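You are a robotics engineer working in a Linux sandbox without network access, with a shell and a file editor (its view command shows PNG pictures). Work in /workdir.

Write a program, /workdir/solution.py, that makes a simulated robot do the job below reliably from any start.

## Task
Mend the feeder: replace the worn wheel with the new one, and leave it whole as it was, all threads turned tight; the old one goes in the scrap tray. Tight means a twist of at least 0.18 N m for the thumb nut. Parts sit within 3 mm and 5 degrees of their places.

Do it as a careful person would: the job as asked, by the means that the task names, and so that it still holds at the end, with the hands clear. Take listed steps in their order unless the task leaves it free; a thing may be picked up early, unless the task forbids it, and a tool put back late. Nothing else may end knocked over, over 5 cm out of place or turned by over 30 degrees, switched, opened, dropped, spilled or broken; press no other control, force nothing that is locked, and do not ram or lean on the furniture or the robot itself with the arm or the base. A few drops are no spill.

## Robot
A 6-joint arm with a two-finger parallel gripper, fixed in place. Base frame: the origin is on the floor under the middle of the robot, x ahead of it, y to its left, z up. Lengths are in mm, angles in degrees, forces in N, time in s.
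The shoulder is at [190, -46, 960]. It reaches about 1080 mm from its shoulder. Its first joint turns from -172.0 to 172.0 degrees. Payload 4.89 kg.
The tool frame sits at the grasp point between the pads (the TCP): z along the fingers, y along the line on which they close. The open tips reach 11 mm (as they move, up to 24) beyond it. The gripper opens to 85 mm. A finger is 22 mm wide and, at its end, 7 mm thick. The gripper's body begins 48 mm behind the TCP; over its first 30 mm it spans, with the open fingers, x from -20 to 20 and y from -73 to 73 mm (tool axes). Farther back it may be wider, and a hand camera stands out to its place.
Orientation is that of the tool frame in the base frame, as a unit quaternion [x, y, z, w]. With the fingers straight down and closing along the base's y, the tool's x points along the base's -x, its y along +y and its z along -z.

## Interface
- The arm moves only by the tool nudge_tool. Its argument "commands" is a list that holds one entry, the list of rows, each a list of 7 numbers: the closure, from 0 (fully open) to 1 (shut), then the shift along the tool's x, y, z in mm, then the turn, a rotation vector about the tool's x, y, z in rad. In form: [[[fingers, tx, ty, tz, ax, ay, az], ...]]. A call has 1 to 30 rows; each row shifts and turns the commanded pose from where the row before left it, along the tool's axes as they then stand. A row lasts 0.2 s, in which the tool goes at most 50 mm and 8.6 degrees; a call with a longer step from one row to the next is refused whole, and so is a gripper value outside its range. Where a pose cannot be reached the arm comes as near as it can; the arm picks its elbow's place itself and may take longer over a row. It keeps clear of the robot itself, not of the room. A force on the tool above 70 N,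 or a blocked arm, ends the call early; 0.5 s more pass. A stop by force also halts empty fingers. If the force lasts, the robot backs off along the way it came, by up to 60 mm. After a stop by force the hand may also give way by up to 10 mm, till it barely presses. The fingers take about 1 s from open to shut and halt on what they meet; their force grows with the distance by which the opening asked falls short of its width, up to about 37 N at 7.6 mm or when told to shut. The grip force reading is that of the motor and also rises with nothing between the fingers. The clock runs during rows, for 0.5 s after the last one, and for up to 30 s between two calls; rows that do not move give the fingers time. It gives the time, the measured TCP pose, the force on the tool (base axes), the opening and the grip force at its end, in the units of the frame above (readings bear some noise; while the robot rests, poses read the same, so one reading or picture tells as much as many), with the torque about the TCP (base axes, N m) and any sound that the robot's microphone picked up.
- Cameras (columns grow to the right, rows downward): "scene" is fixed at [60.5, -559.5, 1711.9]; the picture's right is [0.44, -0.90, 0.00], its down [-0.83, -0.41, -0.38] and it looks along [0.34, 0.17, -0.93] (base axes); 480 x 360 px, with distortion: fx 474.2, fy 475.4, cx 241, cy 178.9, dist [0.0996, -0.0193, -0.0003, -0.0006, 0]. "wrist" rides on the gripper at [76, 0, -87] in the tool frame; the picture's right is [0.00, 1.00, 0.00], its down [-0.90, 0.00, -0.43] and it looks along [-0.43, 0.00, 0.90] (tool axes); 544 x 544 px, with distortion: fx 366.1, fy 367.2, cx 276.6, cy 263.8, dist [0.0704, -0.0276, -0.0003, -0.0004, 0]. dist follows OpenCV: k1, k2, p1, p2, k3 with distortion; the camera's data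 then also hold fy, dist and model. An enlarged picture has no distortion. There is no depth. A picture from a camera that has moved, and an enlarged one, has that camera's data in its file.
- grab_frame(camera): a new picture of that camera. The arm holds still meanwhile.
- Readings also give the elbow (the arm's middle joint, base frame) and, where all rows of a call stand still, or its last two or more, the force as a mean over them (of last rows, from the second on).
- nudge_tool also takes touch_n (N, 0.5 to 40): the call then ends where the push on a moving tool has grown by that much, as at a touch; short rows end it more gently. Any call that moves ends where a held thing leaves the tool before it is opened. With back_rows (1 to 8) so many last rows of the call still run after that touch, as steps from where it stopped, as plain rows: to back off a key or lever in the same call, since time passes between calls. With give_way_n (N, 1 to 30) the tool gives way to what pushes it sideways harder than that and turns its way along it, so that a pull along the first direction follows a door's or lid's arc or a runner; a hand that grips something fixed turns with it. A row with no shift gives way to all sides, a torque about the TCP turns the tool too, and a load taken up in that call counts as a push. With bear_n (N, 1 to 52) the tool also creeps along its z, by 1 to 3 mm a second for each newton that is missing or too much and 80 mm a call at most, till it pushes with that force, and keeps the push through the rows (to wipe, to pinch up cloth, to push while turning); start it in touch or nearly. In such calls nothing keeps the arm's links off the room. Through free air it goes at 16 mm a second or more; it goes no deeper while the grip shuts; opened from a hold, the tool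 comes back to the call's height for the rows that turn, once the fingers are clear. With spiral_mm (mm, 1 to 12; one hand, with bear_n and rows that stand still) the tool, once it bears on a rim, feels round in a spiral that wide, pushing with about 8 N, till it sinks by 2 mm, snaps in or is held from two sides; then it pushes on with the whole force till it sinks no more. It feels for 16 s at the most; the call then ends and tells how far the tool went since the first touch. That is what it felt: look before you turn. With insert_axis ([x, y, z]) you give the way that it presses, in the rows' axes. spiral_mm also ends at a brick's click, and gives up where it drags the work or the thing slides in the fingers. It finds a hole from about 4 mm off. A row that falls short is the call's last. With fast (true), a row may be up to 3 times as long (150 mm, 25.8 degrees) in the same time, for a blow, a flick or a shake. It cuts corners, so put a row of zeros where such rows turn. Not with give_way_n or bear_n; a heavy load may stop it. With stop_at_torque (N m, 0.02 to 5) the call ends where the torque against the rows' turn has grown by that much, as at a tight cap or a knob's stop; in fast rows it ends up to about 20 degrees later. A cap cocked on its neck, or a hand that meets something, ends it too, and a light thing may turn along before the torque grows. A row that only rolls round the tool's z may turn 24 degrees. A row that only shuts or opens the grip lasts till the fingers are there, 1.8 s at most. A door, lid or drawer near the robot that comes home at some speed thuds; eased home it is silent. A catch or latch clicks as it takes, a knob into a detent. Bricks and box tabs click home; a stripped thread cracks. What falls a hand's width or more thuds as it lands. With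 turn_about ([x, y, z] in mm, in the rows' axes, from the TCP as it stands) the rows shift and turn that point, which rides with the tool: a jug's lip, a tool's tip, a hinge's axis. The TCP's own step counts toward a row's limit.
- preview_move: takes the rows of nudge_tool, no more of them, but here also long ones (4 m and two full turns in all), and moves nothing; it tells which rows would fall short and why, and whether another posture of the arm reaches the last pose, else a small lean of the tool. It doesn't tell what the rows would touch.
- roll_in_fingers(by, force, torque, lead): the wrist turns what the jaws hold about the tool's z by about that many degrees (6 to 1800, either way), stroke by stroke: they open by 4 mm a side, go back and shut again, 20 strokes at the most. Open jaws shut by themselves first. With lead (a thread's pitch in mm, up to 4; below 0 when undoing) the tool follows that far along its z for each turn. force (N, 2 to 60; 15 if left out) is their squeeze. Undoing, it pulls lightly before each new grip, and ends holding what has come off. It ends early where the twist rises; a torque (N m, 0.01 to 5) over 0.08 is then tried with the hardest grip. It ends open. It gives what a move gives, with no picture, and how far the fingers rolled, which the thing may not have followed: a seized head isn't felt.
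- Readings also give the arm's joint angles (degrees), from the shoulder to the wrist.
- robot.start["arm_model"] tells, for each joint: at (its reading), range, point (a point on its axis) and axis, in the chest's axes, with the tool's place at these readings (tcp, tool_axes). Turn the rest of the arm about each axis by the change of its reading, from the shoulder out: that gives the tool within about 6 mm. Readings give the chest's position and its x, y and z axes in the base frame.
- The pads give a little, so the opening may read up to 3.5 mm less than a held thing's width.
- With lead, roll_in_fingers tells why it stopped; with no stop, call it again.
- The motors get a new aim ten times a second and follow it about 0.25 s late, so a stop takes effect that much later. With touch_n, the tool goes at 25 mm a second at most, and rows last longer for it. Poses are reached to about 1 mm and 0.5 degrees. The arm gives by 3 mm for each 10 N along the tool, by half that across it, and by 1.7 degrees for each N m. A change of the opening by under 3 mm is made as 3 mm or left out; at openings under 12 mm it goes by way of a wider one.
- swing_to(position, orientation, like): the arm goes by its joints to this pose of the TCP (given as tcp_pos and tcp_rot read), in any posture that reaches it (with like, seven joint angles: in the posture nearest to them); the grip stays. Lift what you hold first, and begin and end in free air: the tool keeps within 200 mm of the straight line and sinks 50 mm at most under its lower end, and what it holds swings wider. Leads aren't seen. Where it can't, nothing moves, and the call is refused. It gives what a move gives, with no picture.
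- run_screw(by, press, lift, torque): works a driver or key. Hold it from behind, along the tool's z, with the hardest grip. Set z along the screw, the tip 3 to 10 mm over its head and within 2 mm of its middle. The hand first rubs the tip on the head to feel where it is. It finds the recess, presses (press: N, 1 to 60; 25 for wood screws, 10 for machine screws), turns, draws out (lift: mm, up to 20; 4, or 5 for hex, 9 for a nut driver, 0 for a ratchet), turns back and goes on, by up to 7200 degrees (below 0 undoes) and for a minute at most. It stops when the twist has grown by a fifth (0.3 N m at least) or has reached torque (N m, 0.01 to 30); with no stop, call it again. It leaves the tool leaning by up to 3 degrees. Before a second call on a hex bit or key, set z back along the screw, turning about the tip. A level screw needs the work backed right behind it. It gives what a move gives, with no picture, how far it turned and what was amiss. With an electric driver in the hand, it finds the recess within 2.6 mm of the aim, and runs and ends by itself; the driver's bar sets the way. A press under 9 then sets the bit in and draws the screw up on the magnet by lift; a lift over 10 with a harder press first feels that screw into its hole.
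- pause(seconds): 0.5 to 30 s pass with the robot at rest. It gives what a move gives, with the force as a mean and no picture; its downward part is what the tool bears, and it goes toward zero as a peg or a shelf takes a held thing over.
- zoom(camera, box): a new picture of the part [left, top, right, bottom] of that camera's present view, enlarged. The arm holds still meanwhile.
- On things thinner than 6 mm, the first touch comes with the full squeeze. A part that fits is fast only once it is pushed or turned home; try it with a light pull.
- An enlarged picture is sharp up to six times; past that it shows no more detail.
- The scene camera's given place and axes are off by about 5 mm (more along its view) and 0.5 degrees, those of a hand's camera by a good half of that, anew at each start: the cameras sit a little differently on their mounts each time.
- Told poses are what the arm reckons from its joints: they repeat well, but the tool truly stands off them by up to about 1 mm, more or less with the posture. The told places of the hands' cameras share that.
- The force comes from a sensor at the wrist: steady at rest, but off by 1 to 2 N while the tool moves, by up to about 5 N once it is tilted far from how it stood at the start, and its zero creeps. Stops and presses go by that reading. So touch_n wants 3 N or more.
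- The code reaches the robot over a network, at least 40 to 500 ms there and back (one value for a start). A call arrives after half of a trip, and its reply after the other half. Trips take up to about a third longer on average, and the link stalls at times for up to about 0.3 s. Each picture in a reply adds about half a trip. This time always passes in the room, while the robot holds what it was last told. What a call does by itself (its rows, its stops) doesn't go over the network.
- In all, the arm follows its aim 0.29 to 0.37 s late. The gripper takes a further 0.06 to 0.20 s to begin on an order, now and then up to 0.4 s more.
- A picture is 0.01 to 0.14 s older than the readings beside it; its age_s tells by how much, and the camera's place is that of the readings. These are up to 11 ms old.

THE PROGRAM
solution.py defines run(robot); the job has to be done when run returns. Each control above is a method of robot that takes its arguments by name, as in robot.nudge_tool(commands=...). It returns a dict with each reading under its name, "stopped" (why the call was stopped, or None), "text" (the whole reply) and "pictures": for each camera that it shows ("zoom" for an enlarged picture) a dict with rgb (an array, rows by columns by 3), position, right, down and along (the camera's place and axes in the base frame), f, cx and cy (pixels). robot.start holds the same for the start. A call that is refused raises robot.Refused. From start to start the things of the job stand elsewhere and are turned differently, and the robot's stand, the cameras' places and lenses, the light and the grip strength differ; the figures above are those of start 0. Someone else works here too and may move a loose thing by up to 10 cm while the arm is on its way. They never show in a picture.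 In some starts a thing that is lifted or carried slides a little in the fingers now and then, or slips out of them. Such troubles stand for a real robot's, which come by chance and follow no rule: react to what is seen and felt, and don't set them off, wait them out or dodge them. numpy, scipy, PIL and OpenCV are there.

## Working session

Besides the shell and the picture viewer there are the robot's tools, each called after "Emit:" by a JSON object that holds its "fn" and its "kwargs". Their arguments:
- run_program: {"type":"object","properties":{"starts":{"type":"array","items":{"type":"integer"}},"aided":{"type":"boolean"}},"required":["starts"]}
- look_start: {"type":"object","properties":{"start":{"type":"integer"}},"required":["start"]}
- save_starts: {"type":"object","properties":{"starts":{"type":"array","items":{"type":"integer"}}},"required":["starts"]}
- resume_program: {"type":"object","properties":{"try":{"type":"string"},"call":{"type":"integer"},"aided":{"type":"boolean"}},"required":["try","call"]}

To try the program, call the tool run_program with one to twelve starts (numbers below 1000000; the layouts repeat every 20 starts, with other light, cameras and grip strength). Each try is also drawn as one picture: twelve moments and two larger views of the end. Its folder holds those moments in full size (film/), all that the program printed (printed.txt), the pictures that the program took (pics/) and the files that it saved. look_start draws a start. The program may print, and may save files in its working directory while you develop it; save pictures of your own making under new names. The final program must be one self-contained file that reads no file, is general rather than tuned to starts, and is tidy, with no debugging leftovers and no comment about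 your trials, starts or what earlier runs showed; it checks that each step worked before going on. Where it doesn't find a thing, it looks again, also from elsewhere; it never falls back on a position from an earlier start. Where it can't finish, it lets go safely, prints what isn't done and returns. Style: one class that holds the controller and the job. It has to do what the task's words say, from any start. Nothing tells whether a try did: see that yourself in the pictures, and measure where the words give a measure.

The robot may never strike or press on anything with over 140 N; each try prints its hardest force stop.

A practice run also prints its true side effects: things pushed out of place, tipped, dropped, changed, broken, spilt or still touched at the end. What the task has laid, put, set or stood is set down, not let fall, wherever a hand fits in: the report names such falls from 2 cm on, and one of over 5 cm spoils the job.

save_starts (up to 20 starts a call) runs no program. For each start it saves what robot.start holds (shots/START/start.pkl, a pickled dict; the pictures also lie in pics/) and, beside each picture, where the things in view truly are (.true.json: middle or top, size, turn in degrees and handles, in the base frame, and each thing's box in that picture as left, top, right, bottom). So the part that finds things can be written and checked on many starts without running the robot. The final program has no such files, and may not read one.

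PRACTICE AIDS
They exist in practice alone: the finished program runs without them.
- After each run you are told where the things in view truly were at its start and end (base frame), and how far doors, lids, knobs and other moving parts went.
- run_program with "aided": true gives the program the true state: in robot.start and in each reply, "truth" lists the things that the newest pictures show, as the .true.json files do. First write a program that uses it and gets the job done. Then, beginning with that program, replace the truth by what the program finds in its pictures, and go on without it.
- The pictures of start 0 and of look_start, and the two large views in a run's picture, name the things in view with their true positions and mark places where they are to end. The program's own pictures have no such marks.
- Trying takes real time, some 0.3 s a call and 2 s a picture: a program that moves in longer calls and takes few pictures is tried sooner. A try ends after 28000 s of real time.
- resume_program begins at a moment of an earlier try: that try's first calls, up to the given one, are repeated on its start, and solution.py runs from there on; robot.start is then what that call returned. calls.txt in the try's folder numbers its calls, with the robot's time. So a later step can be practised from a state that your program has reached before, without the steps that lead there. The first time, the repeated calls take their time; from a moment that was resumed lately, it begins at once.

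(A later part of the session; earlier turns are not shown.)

```bash
cd /workdir; wc -l src/*.py; cat build.sh; cat src/00_head.py src/10_motion.py
```

```text
  101 src/00_head.py
  166 src/10_motion.py
  319 src/20_vision.py
  152 src/30_feeder.py
  364 src/40_bench.py
  362 src/50_handling.py
  112 src/60_job.py
 1576 total
#!/bin/bash
# build.sh TAIL : development build;  build.sh : final build
cd /workdir
if [ -z "$1" ]; then cat src/*.py > solution.py; else cat src/*.py dev_tail.py "$1" > solution.py; fi
python3 -c "import ast;ast.parse(open('solution.py').read())"
"""Replace the worn drive wheel of the filament feeder and put the feeder together again.

Lengths are in mm, angles in degrees, forces in N and torques in N m. Places are in the robot's
base frame unless a comment says otherwise.
"""
from itertools import chain, product
from types import SimpleNamespace as Record

import cv2
import numpy as np
from scipy import ndimage
from scipy.optimize import least_squares
from scipy.spatial.transform import Rotation

UP = np.array([0.0, 0.0, 1.0])

# The feeder. Heights count from the bench top, whose own height is measured by touch.
USUAL_BENCH_HEIGHT = 740.0
STUD_OFFSET = 42.0
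STUD_TOP = 111.0
SHAFT_TOP = 102.0
THREAD_PITCH = 1.0
THREAD_LENGTH = 6.3
TIGHT = 0.18
DRAW_UP = 0.3

# The feeder without its parts, as boxes: the span along it, the span from front to back, the height.
BASE_PLATE = ((-61.0, 61.0), (-41.0, 41.0), 4.0)
DECK = ((-56.0, 56.0), (-27.0, 39.0), 61.0)
FEEDER_BOXES = [BASE_PLATE, DECK, ((-83.0, 83.0), (-13.0, 13.0), 9.0), ((-71.0, 71.0), (9.0, 19.0), 73.0),
                ((-56.0, 56.0), (12.0, 39.0), 78.0), ((-5.0, 5.0), (-5.0, 5.0), SHAFT_TOP),
                ((-48.0, -36.0), (-6.0, 6.0), STUD_TOP), ((36.0, 48.0), (-6.0, 6.0), STUD_TOP)]

# The parts. width: what the fingers take; face, bore: the widths of the top face and of its hole;
# rounding: how ill-defined that face's outer edge is; collar: the height of a narrower foot; side, seat:
# the stud (-1, 1) or shaft (0) that the part sits on, and the height of its underside there; grip: how
# far over its top the TCP stands; play: by how much the fingers open beyond its width in the feeder.
NUTS = [Record(name=name, colour="grey", length=26.0, width=26.0, height=15.0, face=24.4, bore=6.7, rounding=0.15,
               collar=5.0, side=side, seat=99.0, grip=12.0, play=10.0)
        for name, side in (("left thumb nut", -1), ("right thumb nut", 1))]
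NUT = NUTS[0]
COLLAR_WIDTH = 14.0
COVER = Record(name="cover", colour="blue", length=112.0, width=40.0, height=8.0, face=None, bore=9.6, stud_bore=7.7,
               rounding=0.3, collar=0.0, side=0, seat=91.0, grip=16.0, play=12.0)
BUSH = Record(name="spacer bush", colour="grey", length=18.0, width=18.0, height=13.0, face=18.0, bore=8.7,
              rounding=0.0, collar=0.0, side=0, seat=77.0, grip=14.0, play=10.0)
WORN_WHEEL, NEW_WHEEL = (Record(name=name, colour=colour, length=24.0, width=24.0, height=16.0, face=24.0, bore=8.7,
                                rounding=0.0, collar=0.0, side=0, seat=61.0, grip=14.5, play=6.0)
                         for name, colour in (("worn wheel", "brown"), ("new wheel", "brass")))
UPRIGHT, LYING, INVERTED, ASKEW = "upright", "on its side", "upside down", "askew"

# The scrap tray, and its floor and walls as boxes.
TRAY = Record(name="scrap tray", length=110.0, width=90.0, height=25.0)
TRAY_FLOOR = ((-55.0, 55.0), (-45.0, 45.0), 4.0)
TRAY_WALLS = [(along, across, TRAY.height)
              for along, across in (((-55.0, -51.0), (-45.0, 45.0)), ((51.0, 55.0), (-45.0, 45.0)),
                                    ((-55.0, 55.0), (-45.0, -41.0)), ((-55.0, 55.0), (41.0, 45.0)))]

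# The hand.
FULL_OPENING = 85.0
TIP_REACH = 24.0
WRIST_RANGE = 165.0
ROLL_PER_ROW = 23.95
STROKE_ROWS = 13
SURVEY_HEIGHT = 340.0
CLEAR_HEIGHT = 165.0
CLOSE_HEIGHT = 190.0
TURNING_LEAN = 35.0
TURNED_LEAN = -54.0

# The map of the bench around the feeder.
MAP_REACH = 540.0
OWN_GROUND = 320.0
MAP_CELL = 2.0
TALLEST = 280.0
UNKNOWN, FREE, LOW = range(3)


class FeederRepair:
    """The controller of the arm and the job. A step that may be tried again raises
    InterruptedError; one that cannot be finished raises RuntimeError."""

    def __init__(self, robot):
        self.robot = robot
        self.now = robot.start
        self.aim = self.hand_turn()
        self.closure = 0.0
        self.mount_error = np.zeros(6)
        self.bench = USUAL_BENCH_HEIGHT
        self.bench_tints = None
        self.feeder = None
        self.tray = None
        self.map = None
        self.held = None
        self.hold = None
        self.fitted = [*NUTS, COVER, BUSH, WORN_WHEEL]
        self.turns_undone = {nut.name: 0.0 for nut in NUTS}
        self.last_seen = {}
        self.failed_stances = []
        self.missed_grips = 0

    # ------------------------------------------------------------------ the arm's geometry

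    @staticmethod
    def heading(yaw):
        return np.array([np.cos(np.radians(yaw)), np.sin(np.radians(yaw)), 0.0])

    @staticmethod
    def spin(yaw):
        return Rotation.from_euler("z", yaw, degrees=True).as_matrix()

    @classmethod
    def attitude(cls, yaw, lean=0.0):
        """The tool's axes with the fingers down and the camera looking along yaw. A lean swings
        the finger tips away from the camera's side."""
        tipped = Rotation.from_euler("y", 180.0 - lean, degrees=True).as_matrix()
        return cls.spin(yaw) @ tipped

    def hand_place(self):
        return np.array(self.now["tcp_pos"], float)

    def hand_turn(self):
        return Rotation.from_quat(self.now["tcp_rot"]).as_matrix()

    def hand_angles(self):
        """The commanded yaw, counted on through full turns as the wrist is wound, and lean."""
        joints = self.now["joint angles"]
        wound = joints[0] - joints[6]
        yaw = np.degrees(np.arctan2(-self.aim[0, 1], self.aim[1, 1]))
        lean = np.degrees(np.arctan2(self.aim[:, 2] @ self.heading(yaw), -self.aim[2, 2]))
        return wound + (yaw - wound + 180.0) % 360.0 - 180.0, lean

    def bearing(self, place):
        """The direction of a place from the arm's first joint."""
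        pivot = self.robot.start["arm_model"]["point"][0]
        return np.degrees(np.arctan2(place[1] - pivot[1], place[0] - pivot[0]))

    def forward(self, joints):
        """The joints' points and axes, and the tool's place and axes, at these joint angles."""
        model = self.robot.start["arm_model"]
        turn = np.array(self.robot.start["chest axes"], float).T
        shift = np.array(self.robot.start["chest position"], float)
        changes = np.radians(joints - np.array(model["at"]))
        steps = Rotation.from_rotvec(np.array(model["axis"]) * changes[:, None]).as_matrix()
        points, axes = [], []
        for point, axis, step in zip(np.array(model["point"]), np.array(model["axis"]), steps):
            points.append(shift + turn @ point)
            axes.append(turn @ axis)
            turn = turn @ step
            shift = points[-1] - turn @ point
        return np.array(points), np.array(axes), shift + turn @ model["tcp"], turn @ np.array(model["tool_axes"]).T

    def posture(self, place, yaw, lean=0.0):
        """The joint angles for a tool pose, or None where the arm does not reach it with ease."""
        wanted = self.attitude(yaw, lean)
        base = self.bearing(place) - 12.0
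        joints = np.array([base, 25.0, 0.0, 85.0, 110.0, 90.0, base - yaw])
        for _ in range(25):
            points, axes, tcp, turn = self.forward(joints)
            miss = np.r_[place - tcp, 300.0 * Rotation.from_matrix(wanted @ turn.T).as_rotvec()]
            if np.linalg.norm(miss) < 1.0:
                limits = np.array(self.robot.start["arm_model"]["range"])
                inside = np.all((joints >= limits[:, 0]) & (joints <= limits[:, 1]))
                easy = 22.0 < joints[3] < 145.0 and 20.0 < joints[5] < 160.0 and abs(joints[6]) < WRIST_RANGE
                return joints if inside and easy else None
            slopes = np.c_[np.cross(axes, tcp - points), 300.0 * axes].T
            change = np.degrees(slopes.T @ np.linalg.solve(slopes @ slopes.T + 100.0 * np.eye(6), miss))
            joints = joints + change * min(1.0, 25.0 / np.abs(change).max())
        return None

    def unwound(self, place, yaw):
        """The same yaw, by full turns as near as can be to the middle of the wrist's range."""
        middle = self.bearing(place) - 12.0
        return middle + (yaw - middle + 180.0) % 360.0 - 180.0

    # ------------------------------------------------------------------ moving

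    def send(self, rows, **options):
        """Runs rows and keeps track of the commanded axes. Tells whether all rows ran."""
        rows = [[self.closure] + [float(value) for value in row] for row in rows]
        self.now = self.robot.nudge_tool(commands=[rows], **options)
        stopped = self.now["stopped"]
        if stopped or "bear_n" in options:
            self.aim = self.hand_turn()
        else:
            for row in rows:
                self.aim = self.aim @ Rotation.from_rotvec(row[4:]).as_matrix()
            drift = Rotation.from_matrix(self.aim.T @ self.hand_turn()).as_rotvec()
            self.aim = self.aim @ Rotation.from_rotvec(0.25 * drift).as_matrix()
        if self.held and (self.now["opening"] < self.hold.width - 6.0 or "left the tool" in str(stopped)):
            part, self.held = self.held, None
            self.last_seen[part.name] = Record(centre=self.hand_place(), yaw=self.hand_angles()[0] + self.hold.flip)
            raise InterruptedError(f"the {part.name} slipped out of the fingers")
        if stopped and not options:
            raise InterruptedError(f"the arm was stopped: {stopped}")
        return not stopped

    def follow(self, poses, **options):
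        """Goes through poses, one row each. Tells whether it got to the last."""
        place, turn, rows = self.hand_place(), self.aim, []
        for next_place, next_turn in poses:
            shift = np.round(turn.T @ (next_place - place), 1)
            twist = np.round(Rotation.from_matrix(turn.T @ next_turn).as_rotvec(), 3)
            place, turn = place + turn @ shift, turn @ Rotation.from_rotvec(twist).as_matrix()
            rows.append(np.r_[shift, twist])
        return all(self.send(rows[first:first + 30], **options) for first in range(0, len(rows), 30))

    def move(self, place, yaw=None, lean=None, step=35.0, **options):
        """Goes straight to a pose, by rows of at most step mm."""
        start, angles = self.hand_place(), np.array(self.hand_angles())
        change = np.array([0.0 if yaw is None else yaw - angles[0], 0.0 if lean is None else lean - angles[1]])
        count = int(np.ceil(max(np.linalg.norm(place - start) / step, np.linalg.norm(change) / 7.5, 1.0)))
        shares = np.arange(1, count + 1) / count
        return self.follow([(start + s * (place - start), self.attitude(*(angles + s * change))) for s in shares],
                           **options)

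    def move_to_height(self, height, step=25.0, **options):
        return self.move(np.r_[self.hand_place()[:2], height], step=step, **options)

    def travel(self, place, yaw, lean=0.0):
        """Goes to a pose, over whatever stands in the way, and feels its way down where room is scarce.
        A part is carried as low as the way allows, so that it does not fall far if it slips."""
        start, end = np.r_[self.hand_place(), self.hand_angles()], np.r_[place, yaw, lean]
        span = max(np.linalg.norm((end - start)[:2]), 2.0 * np.linalg.norm((end - start)[3:]))
        path = np.linspace(start, end, int(span / 6.0) + 2)
        along = np.linspace(0.0, span, len(path))
        lowest = np.array([pose[2] + 8.0 - self.headroom(pose[:3], *pose[3:], margin=10, floor=14.0) for pose in path])
        lowest = np.minimum(lowest, self.bench + SURVEY_HEIGHT)
        roomy = max(lowest[-1], end[2])
        if not self.held:
            lowest = np.maximum(lowest, np.maximum(path[:, 2], self.bench + CLEAR_HEIGHT))
        lowest[[0, -1]] = np.maximum(lowest, path[:, 2])[[0, -1]]
        path[:, 2] = np.max(lowest - 2.0 * np.abs(along[:, None] - along), 1)
        step = 16.0 if self.held else 40.0
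        if path[0, 2] > start[2] + 2.0:
            self.move_to_height(path[0, 2], step=0.7 * step)
        legs = np.diff(path, axis=0)
        rows = np.cumsum(np.r_[0.0, np.maximum(np.linalg.norm(legs[:, :3], axis=1) / step,
                                               np.linalg.norm(legs[:, 3:], axis=1) / 7.0)])
        stops = np.linspace(0.0, rows[-1], int(rows[-1]) + 2)[1:]
        poses = np.transpose([np.interp(stops, rows, column) for column in path.T])
        self.follow([(pose[:3], self.attitude(*pose[3:])) for pose in poses])
        if path[-1, 2] > roomy + 1.0:
            self.move(np.r_[place[:2], roomy], yaw, lean, step=0.7 * step)
        if roomy > end[2] + 1.0 and not self.move(place, yaw, lean, step=5.0, touch_n=6.0):
            raise InterruptedError("the hand met something on its way down")

    def centre_on(self, target, within, offset=np.zeros(3)):
        """Trims the pose until a point that rides with the tool stands over the target."""
        for _ in range(4):
            miss = (target - self.hand_place() - self.hand_turn() @ offset) * [1.0, 1.0, 0.0]
            if np.linalg.norm(miss) < within:
                return
            self.move(self.hand_place() + miss)

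    def open_to(self, width):
        self.held = None
        self.closure = float(np.clip(1.0 - width / FULL_OPENING, 0.0, 1.0))
        self.send([np.zeros(6)])

    def roll(self, degrees, rows=1, **options):
        """Turns the tool about its own axis, clockwise from above, by so much in each row."""
        return self.send([[0.0, 0.0, 0.0, 0.0, 0.0, round(np.radians(degrees), 3)]] * rows, **options)

    def rest(self, rows):
        self.send([np.zeros(6)] * rows)
```

```bash
cd /workdir; cat src/20_vision.py src/30_feeder.py
```

```text
    # ------------------------------------------------------------------ pictures

    def as_view(self, picture, on_hand=True):
        """A picture with its camera's data. The hand camera's pose is reckoned from the tool's, so
        that what it shows lies in the frame in which the arm is moved."""
        told = self.robot.start["pictures"]["wrist"] if on_hand else picture
        left, _, right = np.linalg.svd(np.array([told["right"], told["down"], told["along"]], float).T)
        view = Record(rgb=np.asarray(picture["rgb"], np.float32), place=np.array(told["position"], float),
                      axes=left @ right, focal=np.array([picture["f"], picture.get("fy", picture["f"])]),
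                      middle=np.array([picture["cx"], picture["cy"]]),
                      dist=np.array(picture.get("dist", np.zeros(5)), float), on_hand=on_hand,
                      tcp=self.hand_place(), tool=self.hand_turn(), clear=np.ones(picture["rgb"].shape[:2], np.uint8))
        if on_hand:
            moved = view.tool @ Rotation.from_quat(self.robot.start["tcp_rot"]).as_matrix().T
            view.place = view.tcp + moved @ (view.place - self.robot.start["tcp_pos"])
            view.axes = moved @ view.axes
        return view

    def look(self, camera="wrist"):
        self.rest(1)
        view = self.as_view(self.robot.grab_frame(camera=camera)["pictures"][camera], camera == "wrist")
        if view.on_hand:
            view.clear -= self.silhouette(view, [view.tcp + solid @ view.tool.T for solid in self.hand_solids()])
        return view

    def look_closely(self, point, radius):
        """An enlarged picture of a point's surroundings."""
        self.rest(1)
        view = self.as_view(self.robot.start["pictures"]["wrist"])
        half = radius * view.focal[0] / np.linalg.norm(point - view.place)
        middle = np.clip(self.project(view, point), half, np.array(view.rgb.shape[1::-1]) - half)
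        box = [int(edge) for edge in np.r_[middle - half, middle + half]]
        return self.as_view(self.robot.zoom(camera="wrist", box=box)["pictures"]["zoom"])

    def camera(self, view):
        """Where a view's camera truly is, and its axes."""
        if not view.on_hand:
            return view.place, view.axes
        skew = Rotation.from_rotvec(view.tool @ self.mount_error[3:]).as_matrix()
        return view.place + view.tool @ self.mount_error[:3], skew @ view.axes

    @staticmethod
    def distort(view, rays):
        k1, k2, p1, p2, k3 = view.dist
        x, y = rays[..., 0], rays[..., 1]
        r2 = np.minimum(x * x + y * y, 1.5)
        radial = 1.0 + r2 * (k1 + r2 * (k2 + r2 * k3))
        return np.stack([x * radial + 2 * p1 * x * y + p2 * (r2 + 2 * x * x),
                         y * radial + 2 * p2 * x * y + p1 * (r2 + 2 * y * y)], -1)

    def project(self, view, points):
        place, axes = self.camera(view)
        local = (points - place) @ axes
        rays = np.clip(local[..., :2] / np.maximum(local[..., 2:], 1e-3), -5.0, 5.0)
        return self.distort(view, rays) * view.focal + view.middle

    def meet(self, view, pixels, origin, normal=UP):
        """The points where the rays through pixels meet a plane."""
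        place, axes = self.camera(view)
        seen = (pixels - view.middle) / view.focal
        rays = seen
        for _ in range(6):
            rays = rays + seen - self.distort(view, rays)
        rays = np.concatenate([rays, np.ones_like(rays[..., :1])], -1) @ axes.T
        return place + rays * (((origin - place) @ normal) / (rays @ normal))[..., None]

    @staticmethod
    def sample(image, pixels):
        pixels = pixels.astype(np.float32)
        return cv2.remap(image, pixels[..., 0], pixels[..., 1], cv2.INTER_LINEAR, borderMode=cv2.BORDER_REPLICATE)

    def silhouette(self, view, solids):
        """The pixels of a view that convex solids, each given by its corners, cover."""
        covered = np.zeros_like(view.clear)
        for solid in solids:
            cv2.fillConvexPoly(covered, cv2.convexHull(np.round(self.project(view, solid)).astype(np.int32)), 1)
        return covered

    @staticmethod
    def box(xs, ys, zs):
        return np.array([(x, y, z) for x in xs for y in ys for z in zs], float)

    @staticmethod
    def disc(width):
        return cv2.getStructuringElement(cv2.MORPH_ELLIPSE, (int(width) | 1,) * 2)

    def hand_solids(self):
        """What the hand camera sees of the hand and its load, with a margin, in the tool frame."""
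        inner, tip = self.now["opening"] / 2.0 - 2.0, self.tip_reach(self.now["opening"]) + 3.0
        solids = [np.array([(x, side * y, z) for x in (-14.0, 14.0) for y, z in corners])
                  for side in (-1.0, 1.0)
                  for corners in ([(inner, tip), (inner + 16, tip), (inner + 30, tip - 42), (inner, tip - 42)],
                                  [(inner, tip - 34), (inner + 30, tip - 30), (80, -38), (80, -70), (12, -70)])]
        solids.append(self.box((-22.0, 22.0), (-45.0, 45.0), (-48.0, -70.0)))
        if self.held:
            sides = [np.array([-1.0, 1.0]) * (size / 2.0 + 5.0) for size in (self.held.length, self.held.width)]
            solids.append(self.hold.offset + self.box(*sides, (-5.0, self.held.height + 6.0)))
        return solids

    @staticmethod
    def tip_reach(opening):
        """How far the finger tips reach beyond the TCP."""
        return np.interp(opening, [0.0, 20.0, 40.0, 60.0, 85.0], [TIP_REACH, 23.8, 22.3, 19.0, 11.0])

    @staticmethod
    def in_picture(view, pixels):
        return np.all((pixels > 2.0) & (pixels < np.array(view.clear.shape[::-1]) - 3.0), -1)

    def plan_view(self, view, middle, half, cell):
        """A view redrawn from straight above on the level plane through middle."""
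        steps = np.arange(-round(half / cell), round(half / cell) + 1) * cell
        points = middle + np.stack([*np.meshgrid(steps, steps), np.zeros((len(steps), len(steps)))], -1)
        pixels = self.project(view, points)
        seen = (self.sample(view.clear, pixels) > 0) & self.in_picture(view, pixels)
        return Record(rgb=self.sample(view.rgb, pixels), seen=seen, points=points, cell=cell)

    @staticmethod
    def tints(rgb):
        """The logarithms of red and of blue over green, which shade leaves much as they are."""
        light = np.log(rgb + 4.0)
        return light[..., 0] - light[..., 1], light[..., 2] - light[..., 1]

    def colour_mask(self, rgb, colour):
        red, blue = self.tints(cv2.GaussianBlur(rgb, (0, 0), 0.7))
        if colour == "blue":
            usual = self.bench_tints if self.bench_tints is not None else (np.median(red), np.median(blue))
            return (blue - red > usual[1] - usual[0] + 0.4) & (blue > usual[1] + 0.15) & (rgb[..., 2] > 30)
        if colour == "orange":
            return (red > 0.4) & (red < 1.1) & (blue < -0.7) & (rgb[..., 0] > 50)
        return (red > 0.7) & (red + blue > 0.3) & (rgb[..., 0] > 35)

    # ------------------------------------------------------------------ outlines

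    @staticmethod
    def outline(part, bore_only=False):
        """The edges of a part's top face: points in its plane, their outward normals, the group of
        edges that each belongs to (0 for the rims of holes) and how ill-defined the edge is there."""
        def circle(along, width, outward):
            angles = np.linspace(0.0, 2.0 * np.pi, int(width * 4), endpoint=False)
            normals = np.c_[np.cos(angles), np.sin(angles)]
            return np.c_[normals * width / 2.0 + [along, 0.0], normals * outward]

        holes, edges = [circle(0.0, part.bore, -1.0)], []
        if part is COVER:
            half_length, half_width = (np.array([part.length, part.width]) - part.rounding) / 2.0
            for side in (-1.0, 1.0):
                holes.append(circle(side * STUD_OFFSET, part.stud_bore, -1.0))
                edges.append([(x * half_length, side * half_width, 0.0, side) for x in np.linspace(-0.95, 0.95, 50)])
                edges.append([(side * half_length, y * half_width, side, 0.0) for y in np.linspace(-0.85, 0.85, 24)])
        elif not bore_only:
            edges.append(circle(0.0, part.face, 1.0))
        both = np.vstack(holes + edges)
        outer = np.arange(len(both)) >= len(np.vstack(holes))
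        return Record(points=both[:, :2], normals=both[:, 2:], group=outer.astype(int), rounding=part.rounding * outer)

    @staticmethod
    def drawn(curves, eye, rounding):
        """The outline that curves, each given as points and whether they are in sight, have from an
        eye; drawn in the level plane through the origin."""
        points, normals, groups = [], [], []
        for group, (curve, in_sight) in enumerate(curves):
            flat = ((curve * eye[2] - curve[:, 2:] * eye) / (eye[2] - curve[:, 2:]))[:, :2]
            along = np.gradient(flat, axis=0)
            points.append(flat[in_sight])
            normals.append((along[:, ::-1] * [1.0, -1.0] / np.linalg.norm(along, axis=1, keepdims=True))[in_sight])
            groups.append(np.full(len(points[-1]), group))
        group = np.concatenate(groups)
        return Record(points=np.vstack(points), normals=np.vstack(normals), group=group,
                      rounding=np.full(len(group), rounding))

    @staticmethod
    def ring(width, spacing):
        angles = np.arange(0.0, 2.0 * np.pi, 2.0 * spacing / width)
        return width / 2.0 * np.c_[np.cos(angles), np.sin(angles)]

    def inverted_outline(self, view, nut, top):
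        """The edges of a nut that stands on its head: the bore, the collar and the head's rim."""
        rims = [(self.ring(width, 0.8), z) for width, z in ((nut.bore, 0.0), (COLLAR_WIDTH, 0.0), (nut.face, -nut.collar))]
        return self.drawn([(np.insert(rim, 2, z, 1), slice(None)) for rim, z in rims], view.place - top, nut.rounding)

    def lying_outline(self, view, part, centre, yaw, pitch=0.0, knurled=False):
        """The edges in sight of a ring that lies on its side, its foot pointing along yaw and raised by
        pitch. The centre is that of the part without its collar."""
        tipped = Rotation.from_euler("y", -pitch, degrees=True).as_matrix()
        eye = (view.place - centre) @ self.spin(yaw) @ tipped
        half = (part.height - part.collar) / 2.0
        drums = [(-half, half, part.width)] + [(half, half + part.collar, COLLAR_WIDTH)] * bool(part.collar)
        curves = [np.insert(self.ring(part.bore, 1.2), 0, x, 1) for x in (-half, half + part.collar)]
        for first, last, width in drums:
            curves += [np.insert(self.ring(width, 1.2), 0, x, 1) for x in (first, last) if x != half or first < 0.0]
            ridges = np.arange(-45.0, 46.0, 15.0) if knurled and first < 0.0 else []
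            for angle in np.arctan2(eye[2], eye[1]) + np.radians([-90.0, *ridges, 90.0]):
                side = width / 2.0 * np.array([np.cos(angle), np.sin(angle)])
                curves.append(np.linspace(np.r_[first + 0.8, side], np.r_[last - 0.8, side], int(last - first) + 2))

        def in_sight(curve):
            rays = curve[:, None] + np.arange(0.5, 26.0, 0.5)[:, None] * eye / np.linalg.norm(eye)
            return ~np.any([(rays[..., 0] > first) & (rays[..., 0] < last)
                            & (np.hypot(rays[..., 1], rays[..., 2]) < width / 2.0 - 0.01)
                            for first, last, width in drums], (0, 2))

        outline = self.drawn([(curve @ tipped.T, in_sight(curve)) for curve in curves], tipped @ eye,
                             0.1 + 1.5 * part.rounding)
        outline.pitch = pitch
        return outline

    def match(self, plan, outlines):
        """For each outline, given with its yaw, and each cell of a plan view: how well the edges around
        the cell run along that outline (-1 to 1)."""
        light = cv2.GaussianBlur(np.sqrt(plan.rgb + 4.0), (0, 0), 0.9)
        dy, dx = np.gradient(light, axis=(0, 1))
        weight = (plan.seen / ((dx * dx + dy * dy).sum(2) + 0.01)).astype(np.float32)
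        fields = [weight * field.sum(2) for field in (dx * dx - dy * dy, 2.0 * dx * dy)]
        scores = np.zeros((len(outlines), *weight.shape), np.float32)
        for score, (outline, yaw) in zip(scores, outlines):
            turn = self.spin(yaw)[:2, :2]
            columns, rows = np.round(turn @ outline.points.T / plan.cell).astype(int)
            reach = max(np.abs(columns).max(), np.abs(rows).max())
            x, y = turn @ outline.normals.T
            for field, wanted in zip(fields, (x * x - y * y, 2.0 * x * y)):
                kernel = np.zeros((2 * reach + 1, 2 * reach + 1), np.float32)
                np.add.at(kernel, (rows + reach, columns + reach), wanted / len(wanted))
                score += cv2.filter2D(field, -1, kernel, borderType=cv2.BORDER_CONSTANT)
        return scores

    def likely_places(self, view, outlines, near, radius, least_score=0.25):
        """The places, within radius of a point and at its height, whose edges run most like one of
        the outlines; the best first."""
        size = np.linalg.norm(outlines[0][0].points, axis=1).max()
        cell = max(0.3, radius / 400.0, 0.8 * np.linalg.norm(near - view.place) / view.focal[0])
        plan = self.plan_view(view, near, radius + size + 2.0, cell)
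        scores = self.match(plan, outlines)
        score = scores.max(0) * (np.linalg.norm(plan.points - near, axis=2) <= radius)
        peaks = np.argwhere((score == ndimage.maximum_filter(score, int(min(size, 12.0) / cell))) & (score > least_score))
        return [(plan.points[row, column], *outlines[np.argmax(scores[:, row, column])])
                for row, column in sorted(peaks, key=lambda peak: -score[tuple(peak)])]

    def edge_pixels(self, view, outline, centre, turn, reach):
        """The pixel of the sharpest colour step within reach of each point of an outline, and
        whether there is a clear step at all."""
        steps = np.linspace(-1.6 * reach, 1.6 * reach, 49)
        pixel_size = np.linalg.norm(centre - view.place) / view.focal[0]

        def pixels_at(shifts):
            flat = outline.points[:, None] + shifts[..., None] * outline.normals[:, None]
            return self.project(view, centre + flat @ turn[:, :2].T)

        blur = max(0.6 * pixel_size, 0.08) / (steps[1] - steps[0])
        profile = self.sample(cv2.GaussianBlur(view.rgb, (0, 0), 0.7), pixels_at(steps[None, :]))
        slope = np.linalg.norm(ndimage.gaussian_filter1d(profile, blur, 1, order=1, mode="nearest"), axis=2) * blur
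        best = np.argmax(slope * (np.abs(steps) <= reach) * (1.0 - 0.4 * (steps / reach) ** 2), 1)
        each = np.arange(len(best))
        for _ in range(3):
            best = np.clip(best - 1 + np.argmax([slope[each, best + k] for k in (-1, 0, 1)], 0), 2, len(steps) - 3)
        before, peak, after = (slope[each, best + k] for k in (-1, 0, 1))
        fraction = 0.5 * (after - before) / np.maximum(2.0 * peak - before - after, 1e-6)
        found = pixels_at((steps[best] + np.clip(fraction, -0.5, 0.5) * (steps[1] - steps[0]))[:, None])[:, 0]
        return found, self.in_picture(view, found) & (peak > 0.8) & (peak >= np.maximum(before, after))

    def edge_misses(self, view, pixels, outline, centre, turn):
        """How far the edges found at pixels lie outside an outline."""
        flat = (self.meet(view, pixels, centre, turn[:, 2]) - centre) @ turn[:, :2]
        return ((flat - outline.points) * outline.normals).sum(1)

    def fit_outline(self, view, outline, pose, slack):
        """Fits an outline to a view. pose gives its centre and axes for a set of changes, which are
        expected to be about as large as slack. The fit's share tells how much of the outline was
        found, and its least share how much of the worst group of edges."""
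        changes, slack = np.zeros(len(slack)), np.array(slack)
        pixel_size = np.linalg.norm(pose(changes)[0] - view.place) / view.focal[0]
        for reach in (2.0, 1.2, 0.7, 0.6):
            pixels, clear = self.edge_pixels(view, outline, *pose(changes),
                                             max(reach + outline.rounding.max(), 2.0 * pixel_size))
            blur = np.hypot(max(0.25 * pixel_size, 0.12 * reach), outline.rounding)

            def misses(trial):
                return self.edge_misses(view, pixels, outline, *pose(trial)) * clear / blur

            changes = least_squares(lambda trial: np.r_[misses(trial), trial / slack], changes,
                                    loss="cauchy", x_scale=slack, max_nfev=15).x
        found = clear & (np.abs(misses(changes)) < 2.5)
        centre, turn = pose(changes)
        return Record(centre=centre, turn=turn, yaw=np.degrees(np.arctan2(turn[1, 0], turn[0, 0])), changes=changes,
                      view=view, outline=outline, pixels=pixels, found=found, share=found.mean(),
                      least_share=min(found[outline.group == group].mean() for group in np.unique(outline.group)))

    def fit_face(self, view, start, outline, yaw, tilt=(0.0, 0.0), depth_slack=4.0, tilt_slack=0.01):
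        """Fits the outline of a face that is tilted about so much; its height follows from its size in
        the picture."""
        ray = start - self.camera(view)[0]

        def pose(changes):
            turn = Rotation.from_euler("xyz", np.r_[tilt, yaw] + changes[3:], degrees=True).as_matrix()
            return start + np.r_[changes[:2], 0.0] + changes[2] * ray / ray[2], turn

        return self.fit_outline(view, outline, pose, [3.0, 3.0, depth_slack, tilt_slack, tilt_slack, 4.0])

    def fit_silhouette(self, view, plate, tilt):
        """Turns and shifts a block of the cover's size, from a first tilt, till it just covers a patch.
        Gives what fit_face starts from."""
        block = self.box(*[(-size / 2.0, size / 2.0) for size in (COVER.length, COVER.width)], (-COVER.height, 0.0))
        scale = np.linalg.norm(plate.centre - view.place) / view.focal[0]
        mask = np.zeros_like(view.clear)
        mask[tuple(plate.pixels.T[::-1])] = 1
        border = max(cv2.findContours(mask, cv2.RETR_EXTERNAL, cv2.CHAIN_APPROX_NONE)[0], key=len)[:, 0]
        border = border[::len(border) // 100 + 1]

        def misses(pose):
            corners = self.project(view, pose[:3] + Rotation.from_euler("xyz", pose[3:], degrees=True).apply(block))
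            corners = corners[cv2.convexHull(corners.astype(np.float32), returnPoints=False)[:, 0]]
            normals = (np.roll(corners, -1, 0) - corners)[:, ::-1] * [1.0, -1.0]
            outside = ((border[:, None] - corners) * normals).sum(2) / (np.linalg.norm(normals, axis=1) + 1e-6)
            return outside.max(1) * scale

        first = np.r_[plate.centre, tilt, plate.yaw]
        changes = np.array([60.0, 60.0, 120.0, 45.0, 45.0, 30.0])
        fit = least_squares(lambda pose: np.r_[misses(pose), 2.0 * (pose - first) / changes], first,
                            bounds=(first - changes, first + changes), loss="soft_l1", f_scale=0.4, max_nfev=40)
        return fit.x[:3], self.outline(COVER), fit.x[5], fit.x[3:5]
    # ------------------------------------------------------------------ finding the feeder

    def patches(self, view, mask, height):
        """The patches of a mask, taken to lie at a height, each with the rectangle around it."""
        labels, _ = ndimage.label(mask & (view.clear > 0))
        found = []
        for index, box in enumerate(ndimage.find_objects(labels), 1):
            pixels = np.argwhere(labels[box] == index)[:, ::-1] + [box[1].start, box[0].start]
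            if len(pixels) >= 25:
                flat = self.meet(view, pixels.astype(float), height * UP)[:, :2]
                middle, size, yaw = cv2.minAreaRect(flat.astype(np.float32))
                found.append(Record(centre=np.r_[middle, height], yaw=yaw + (90.0 if size[1] > size[0] else 0.0),
                                    length=max(size), width=min(size), pixels=pixels))
        return found

    def blue_plates(self, view, height):
        """Blue patches of about the cover's size."""
        return [patch for patch in self.patches(view, self.colour_mask(view.rgb, "blue"), height)
                if 50.0 < patch.length < 190.0 and 8.0 < patch.width < 100.0]

    def feeder_guesses(self, view):
        """Places in a view that look like the feeder, the likeliest first. Its drawings on the
        leaflet look much the same, but they are smaller and have bright paper all round."""
        orange = self.colour_mask(view.rgb, "orange")
        guesses = []
        for plate in self.blue_plates(view, self.bench + COVER.seat + COVER.height):
            middle = plate.pixels.mean(0)
            size = COVER.length * view.focal[0] / np.linalg.norm(plate.centre - view.place)
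            rows, columns = np.indices(orange.shape)
            distance = np.hypot(columns - middle[0], rows - middle[1]) / size
            if orange[distance < 0.7].mean() > 0.01 and 420.0 < np.linalg.norm(plate.centre[:2]) < 1150.0:
                around = view.rgb[(distance > 0.8) & (distance < 1.3)].mean(1)
                paper = np.percentile(around, 35) / np.percentile(view.rgb.mean(2), 97)
                guesses.append((paper + abs(np.log(plate.length / COVER.length)), plate))
        return [plate for _, plate in sorted(guesses, key=lambda guess: guess[0])]

    def overlook(self, point, height=SURVEY_HEIGHT, turn=0.0):
        """A picture of a point's surroundings, from above it or from as near as the arm gets. The camera
        stands on the robot's side of the point, or turned round it by so much."""
        bearing = self.bearing(point)
        for yaw, back in [(bearing + turn, 0)] + [(bearing, back) for back in range(0, 700, 25)]:
            place = np.r_[point[:2], self.bench + height] - back * self.heading(yaw)
            lean = min(np.degrees(np.arctan2(0.6 * back, height + 90.0)), 30.0)
            place[2] += max(0.0, 15.0 - self.headroom(place, yaw, lean, margin=10))
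            place[2] = min(place[2], self.bench + SURVEY_HEIGHT)
            if self.posture(place, yaw, lean) is not None:
                self.travel(place, yaw, lean)
                break
        view = self.look()
        if self.map:
            self.chart(view)
        return view

    def stud(self, side, height=0.0):
        """A point on the axis of the stud on one side (-1 or 1), or of the shaft (0)."""
        return np.r_[self.feeder.centre[:2], self.bench + height] + side * STUD_OFFSET * self.heading(self.feeder.yaw)

    def find_nuts(self, view, centre, yaw, radius):
        """The rims of both nuts' bores on a feeder near a place, or None."""
        cell = max(0.4, 0.8 * np.linalg.norm(centre - view.place) / view.focal[0])
        plan = self.plan_view(view, centre, radius + 75.0, cell)
        score = self.match(plan, [(self.outline(NUT), 0.0)])[0]
        near = np.linalg.norm(plan.points - centre, axis=2) <= radius
        best = (-1.0,)
        for turn in np.arange(-12.0, 12.1, 1.0):
            for scale in (0.96, 0.98, 1.0, 1.02, 1.04):
                arm = scale * STUD_OFFSET * self.heading(yaw + turn)
                cells = np.round(arm[1::-1] / cell).astype(int)
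                both = np.minimum(np.roll(score, cells, (0, 1)), np.roll(score, -cells, (0, 1))) * near
                if both.max() > best[0]:
                    best = (both.max(), plan.points[np.unravel_index(np.argmax(both), both.shape)], arm)
        faces = [self.fit_face(view, best[1] + side * best[2], self.outline(NUT), 0.0) for side in (-1.0, 1.0)]
        if best[0] < 0.25 or min(face.share for face in faces) < 0.45:
            return None
        starts = [self.meet(view, self.project(view, face.centre), centre) for face in faces]
        return [self.fit_face(view, start, self.outline(NUT, bore_only=True), 0.0) for start in starts]

    def try_feeder(self, guess):
        """Looks whether a guess is the feeder; if so, notes where it stands."""
        view = self.overlook(guess.centre)
        top = self.bench + NUT.seat + NUT.height
        for plate in self.feeder_guesses(view):
            if abs(plate.length - COVER.length) < 18.0:
                fits = self.find_nuts(view, np.r_[plate.centre[:2], top], plate.yaw, 25.0)
                if fits:
                    across = fits[1].centre - fits[0].centre
                    self.feeder = Record(centre=np.r_[(fits[0].centre + fits[1].centre)[:2] / 2.0, top],
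                                         yaw=np.degrees(np.arctan2(across[1], across[0])))
                    if (self.feeder.yaw - self.bearing(plate.centre)) % 360.0 < 180.0:
                        self.feeder.yaw += 180.0
                    self.feeder.facing = self.unwound(plate.centre, self.feeder.yaw + 90.0)
                    return True
        return False

    def locate_feeder(self):
        self.open_to(FULL_OPENING)
        self.move_to_height(max(self.hand_place()[2], self.bench + SURVEY_HEIGHT))
        for _ in range(2):
            if any(self.try_feeder(guess) for guess in self.feeder_guesses(self.look("scene"))[:6]):
                return
        start = self.bearing(self.hand_place())
        for bearing in sorted(range(-120, 121, 30), key=lambda angle: abs(angle - start)):
            view = self.overlook(680.0 * self.heading(bearing))
            if any(self.try_feeder(guess) for guess in self.feeder_guesses(view)[:2]):
                return
        raise RuntimeError("the feeder was not found")

    def measure_feeder(self):
        """Finds the studs and the hand camera's true seat from several views of the nuts. Such
        views leave the height open, so a finger tip feels for that."""
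        sights = []
        for turn, above in ((0.0, 170.0), (0.0, 55.0), (-90.0, 60.0), (-140.0, 110.0), (90.0, 60.0), (140.0, 110.0)):
            place, yaw = self.feeder.centre + above * UP, self.feeder.facing + turn
            if self.posture(place, yaw) is not None:
                self.travel(place, yaw)
                bores = self.find_nuts(self.look(), self.feeder.centre, self.feeder.yaw, 22.0)
                sights += [(turn, side, bore) for side, bore in zip((-1.0, 1.0), bores or []) if bore.share > 0.6]
        if len({turn for turn, _, _ in sights}) < 3:
            raise InterruptedError("the nuts were not seen from enough sides")
        self.adjust(sights, height_slack=30.0)
        self.open_to(0.0)
        self.travel(self.stud(1.0, NUT.seat + NUT.height + TIP_REACH + 16.0), self.feeder.facing)
        if self.move_to_height(self.hand_place()[2] - 32.0, step=1.5, touch_n=3.0):
            raise InterruptedError("the nut was not felt where it was seen")
        self.rest(3)
        self.feeder.centre[2] = self.hand_place()[2] - TIP_REACH
        self.adjust(sights, height_slack=0.01)
        self.move_to_height(self.bench + CLEAR_HEIGHT)

    def adjust(self, sights, height_slack):
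        """Fits the feeder's pose and the camera's seat to the rims of the nuts' bores as they were seen."""
        centre, yaw = self.feeder.centre.copy(), self.feeder.yaw
        slack = np.r_[[5.0] * 3, [0.007] * 3, 30.0, 30.0, height_slack, 10.0]

        def misses(changes):
            self.mount_error = changes[:6]
            offsets = []
            for _, side, bore in sights:
                nut = centre + changes[6:9] + side * STUD_OFFSET * self.heading(yaw + changes[9])
                outside = self.edge_misses(bore.view, bore.pixels, bore.outline, nut, bore.turn)
                shift_and_size = np.c_[bore.outline.normals, np.ones(len(outside))]
                offsets.append(np.linalg.lstsq(shift_and_size[bore.found], outside[bore.found], rcond=None)[0])
            return np.array(offsets)[:, :2].ravel()

        changes = least_squares(lambda trial: np.r_[misses(trial) / 0.2, trial / slack],
                                np.r_[self.mount_error, np.zeros(4)], x_scale=slack, loss="soft_l1").x
        if np.percentile(np.abs(misses(changes)), 75) > 0.5:
            raise InterruptedError("the views of the feeder do not agree")
        self.feeder.centre, self.feeder.yaw = centre + changes[6:9], yaw + changes[9]
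        self.feeder.facing += changes[9]
        self.bench = self.feeder.centre[2] - NUT.seat - NUT.height
```

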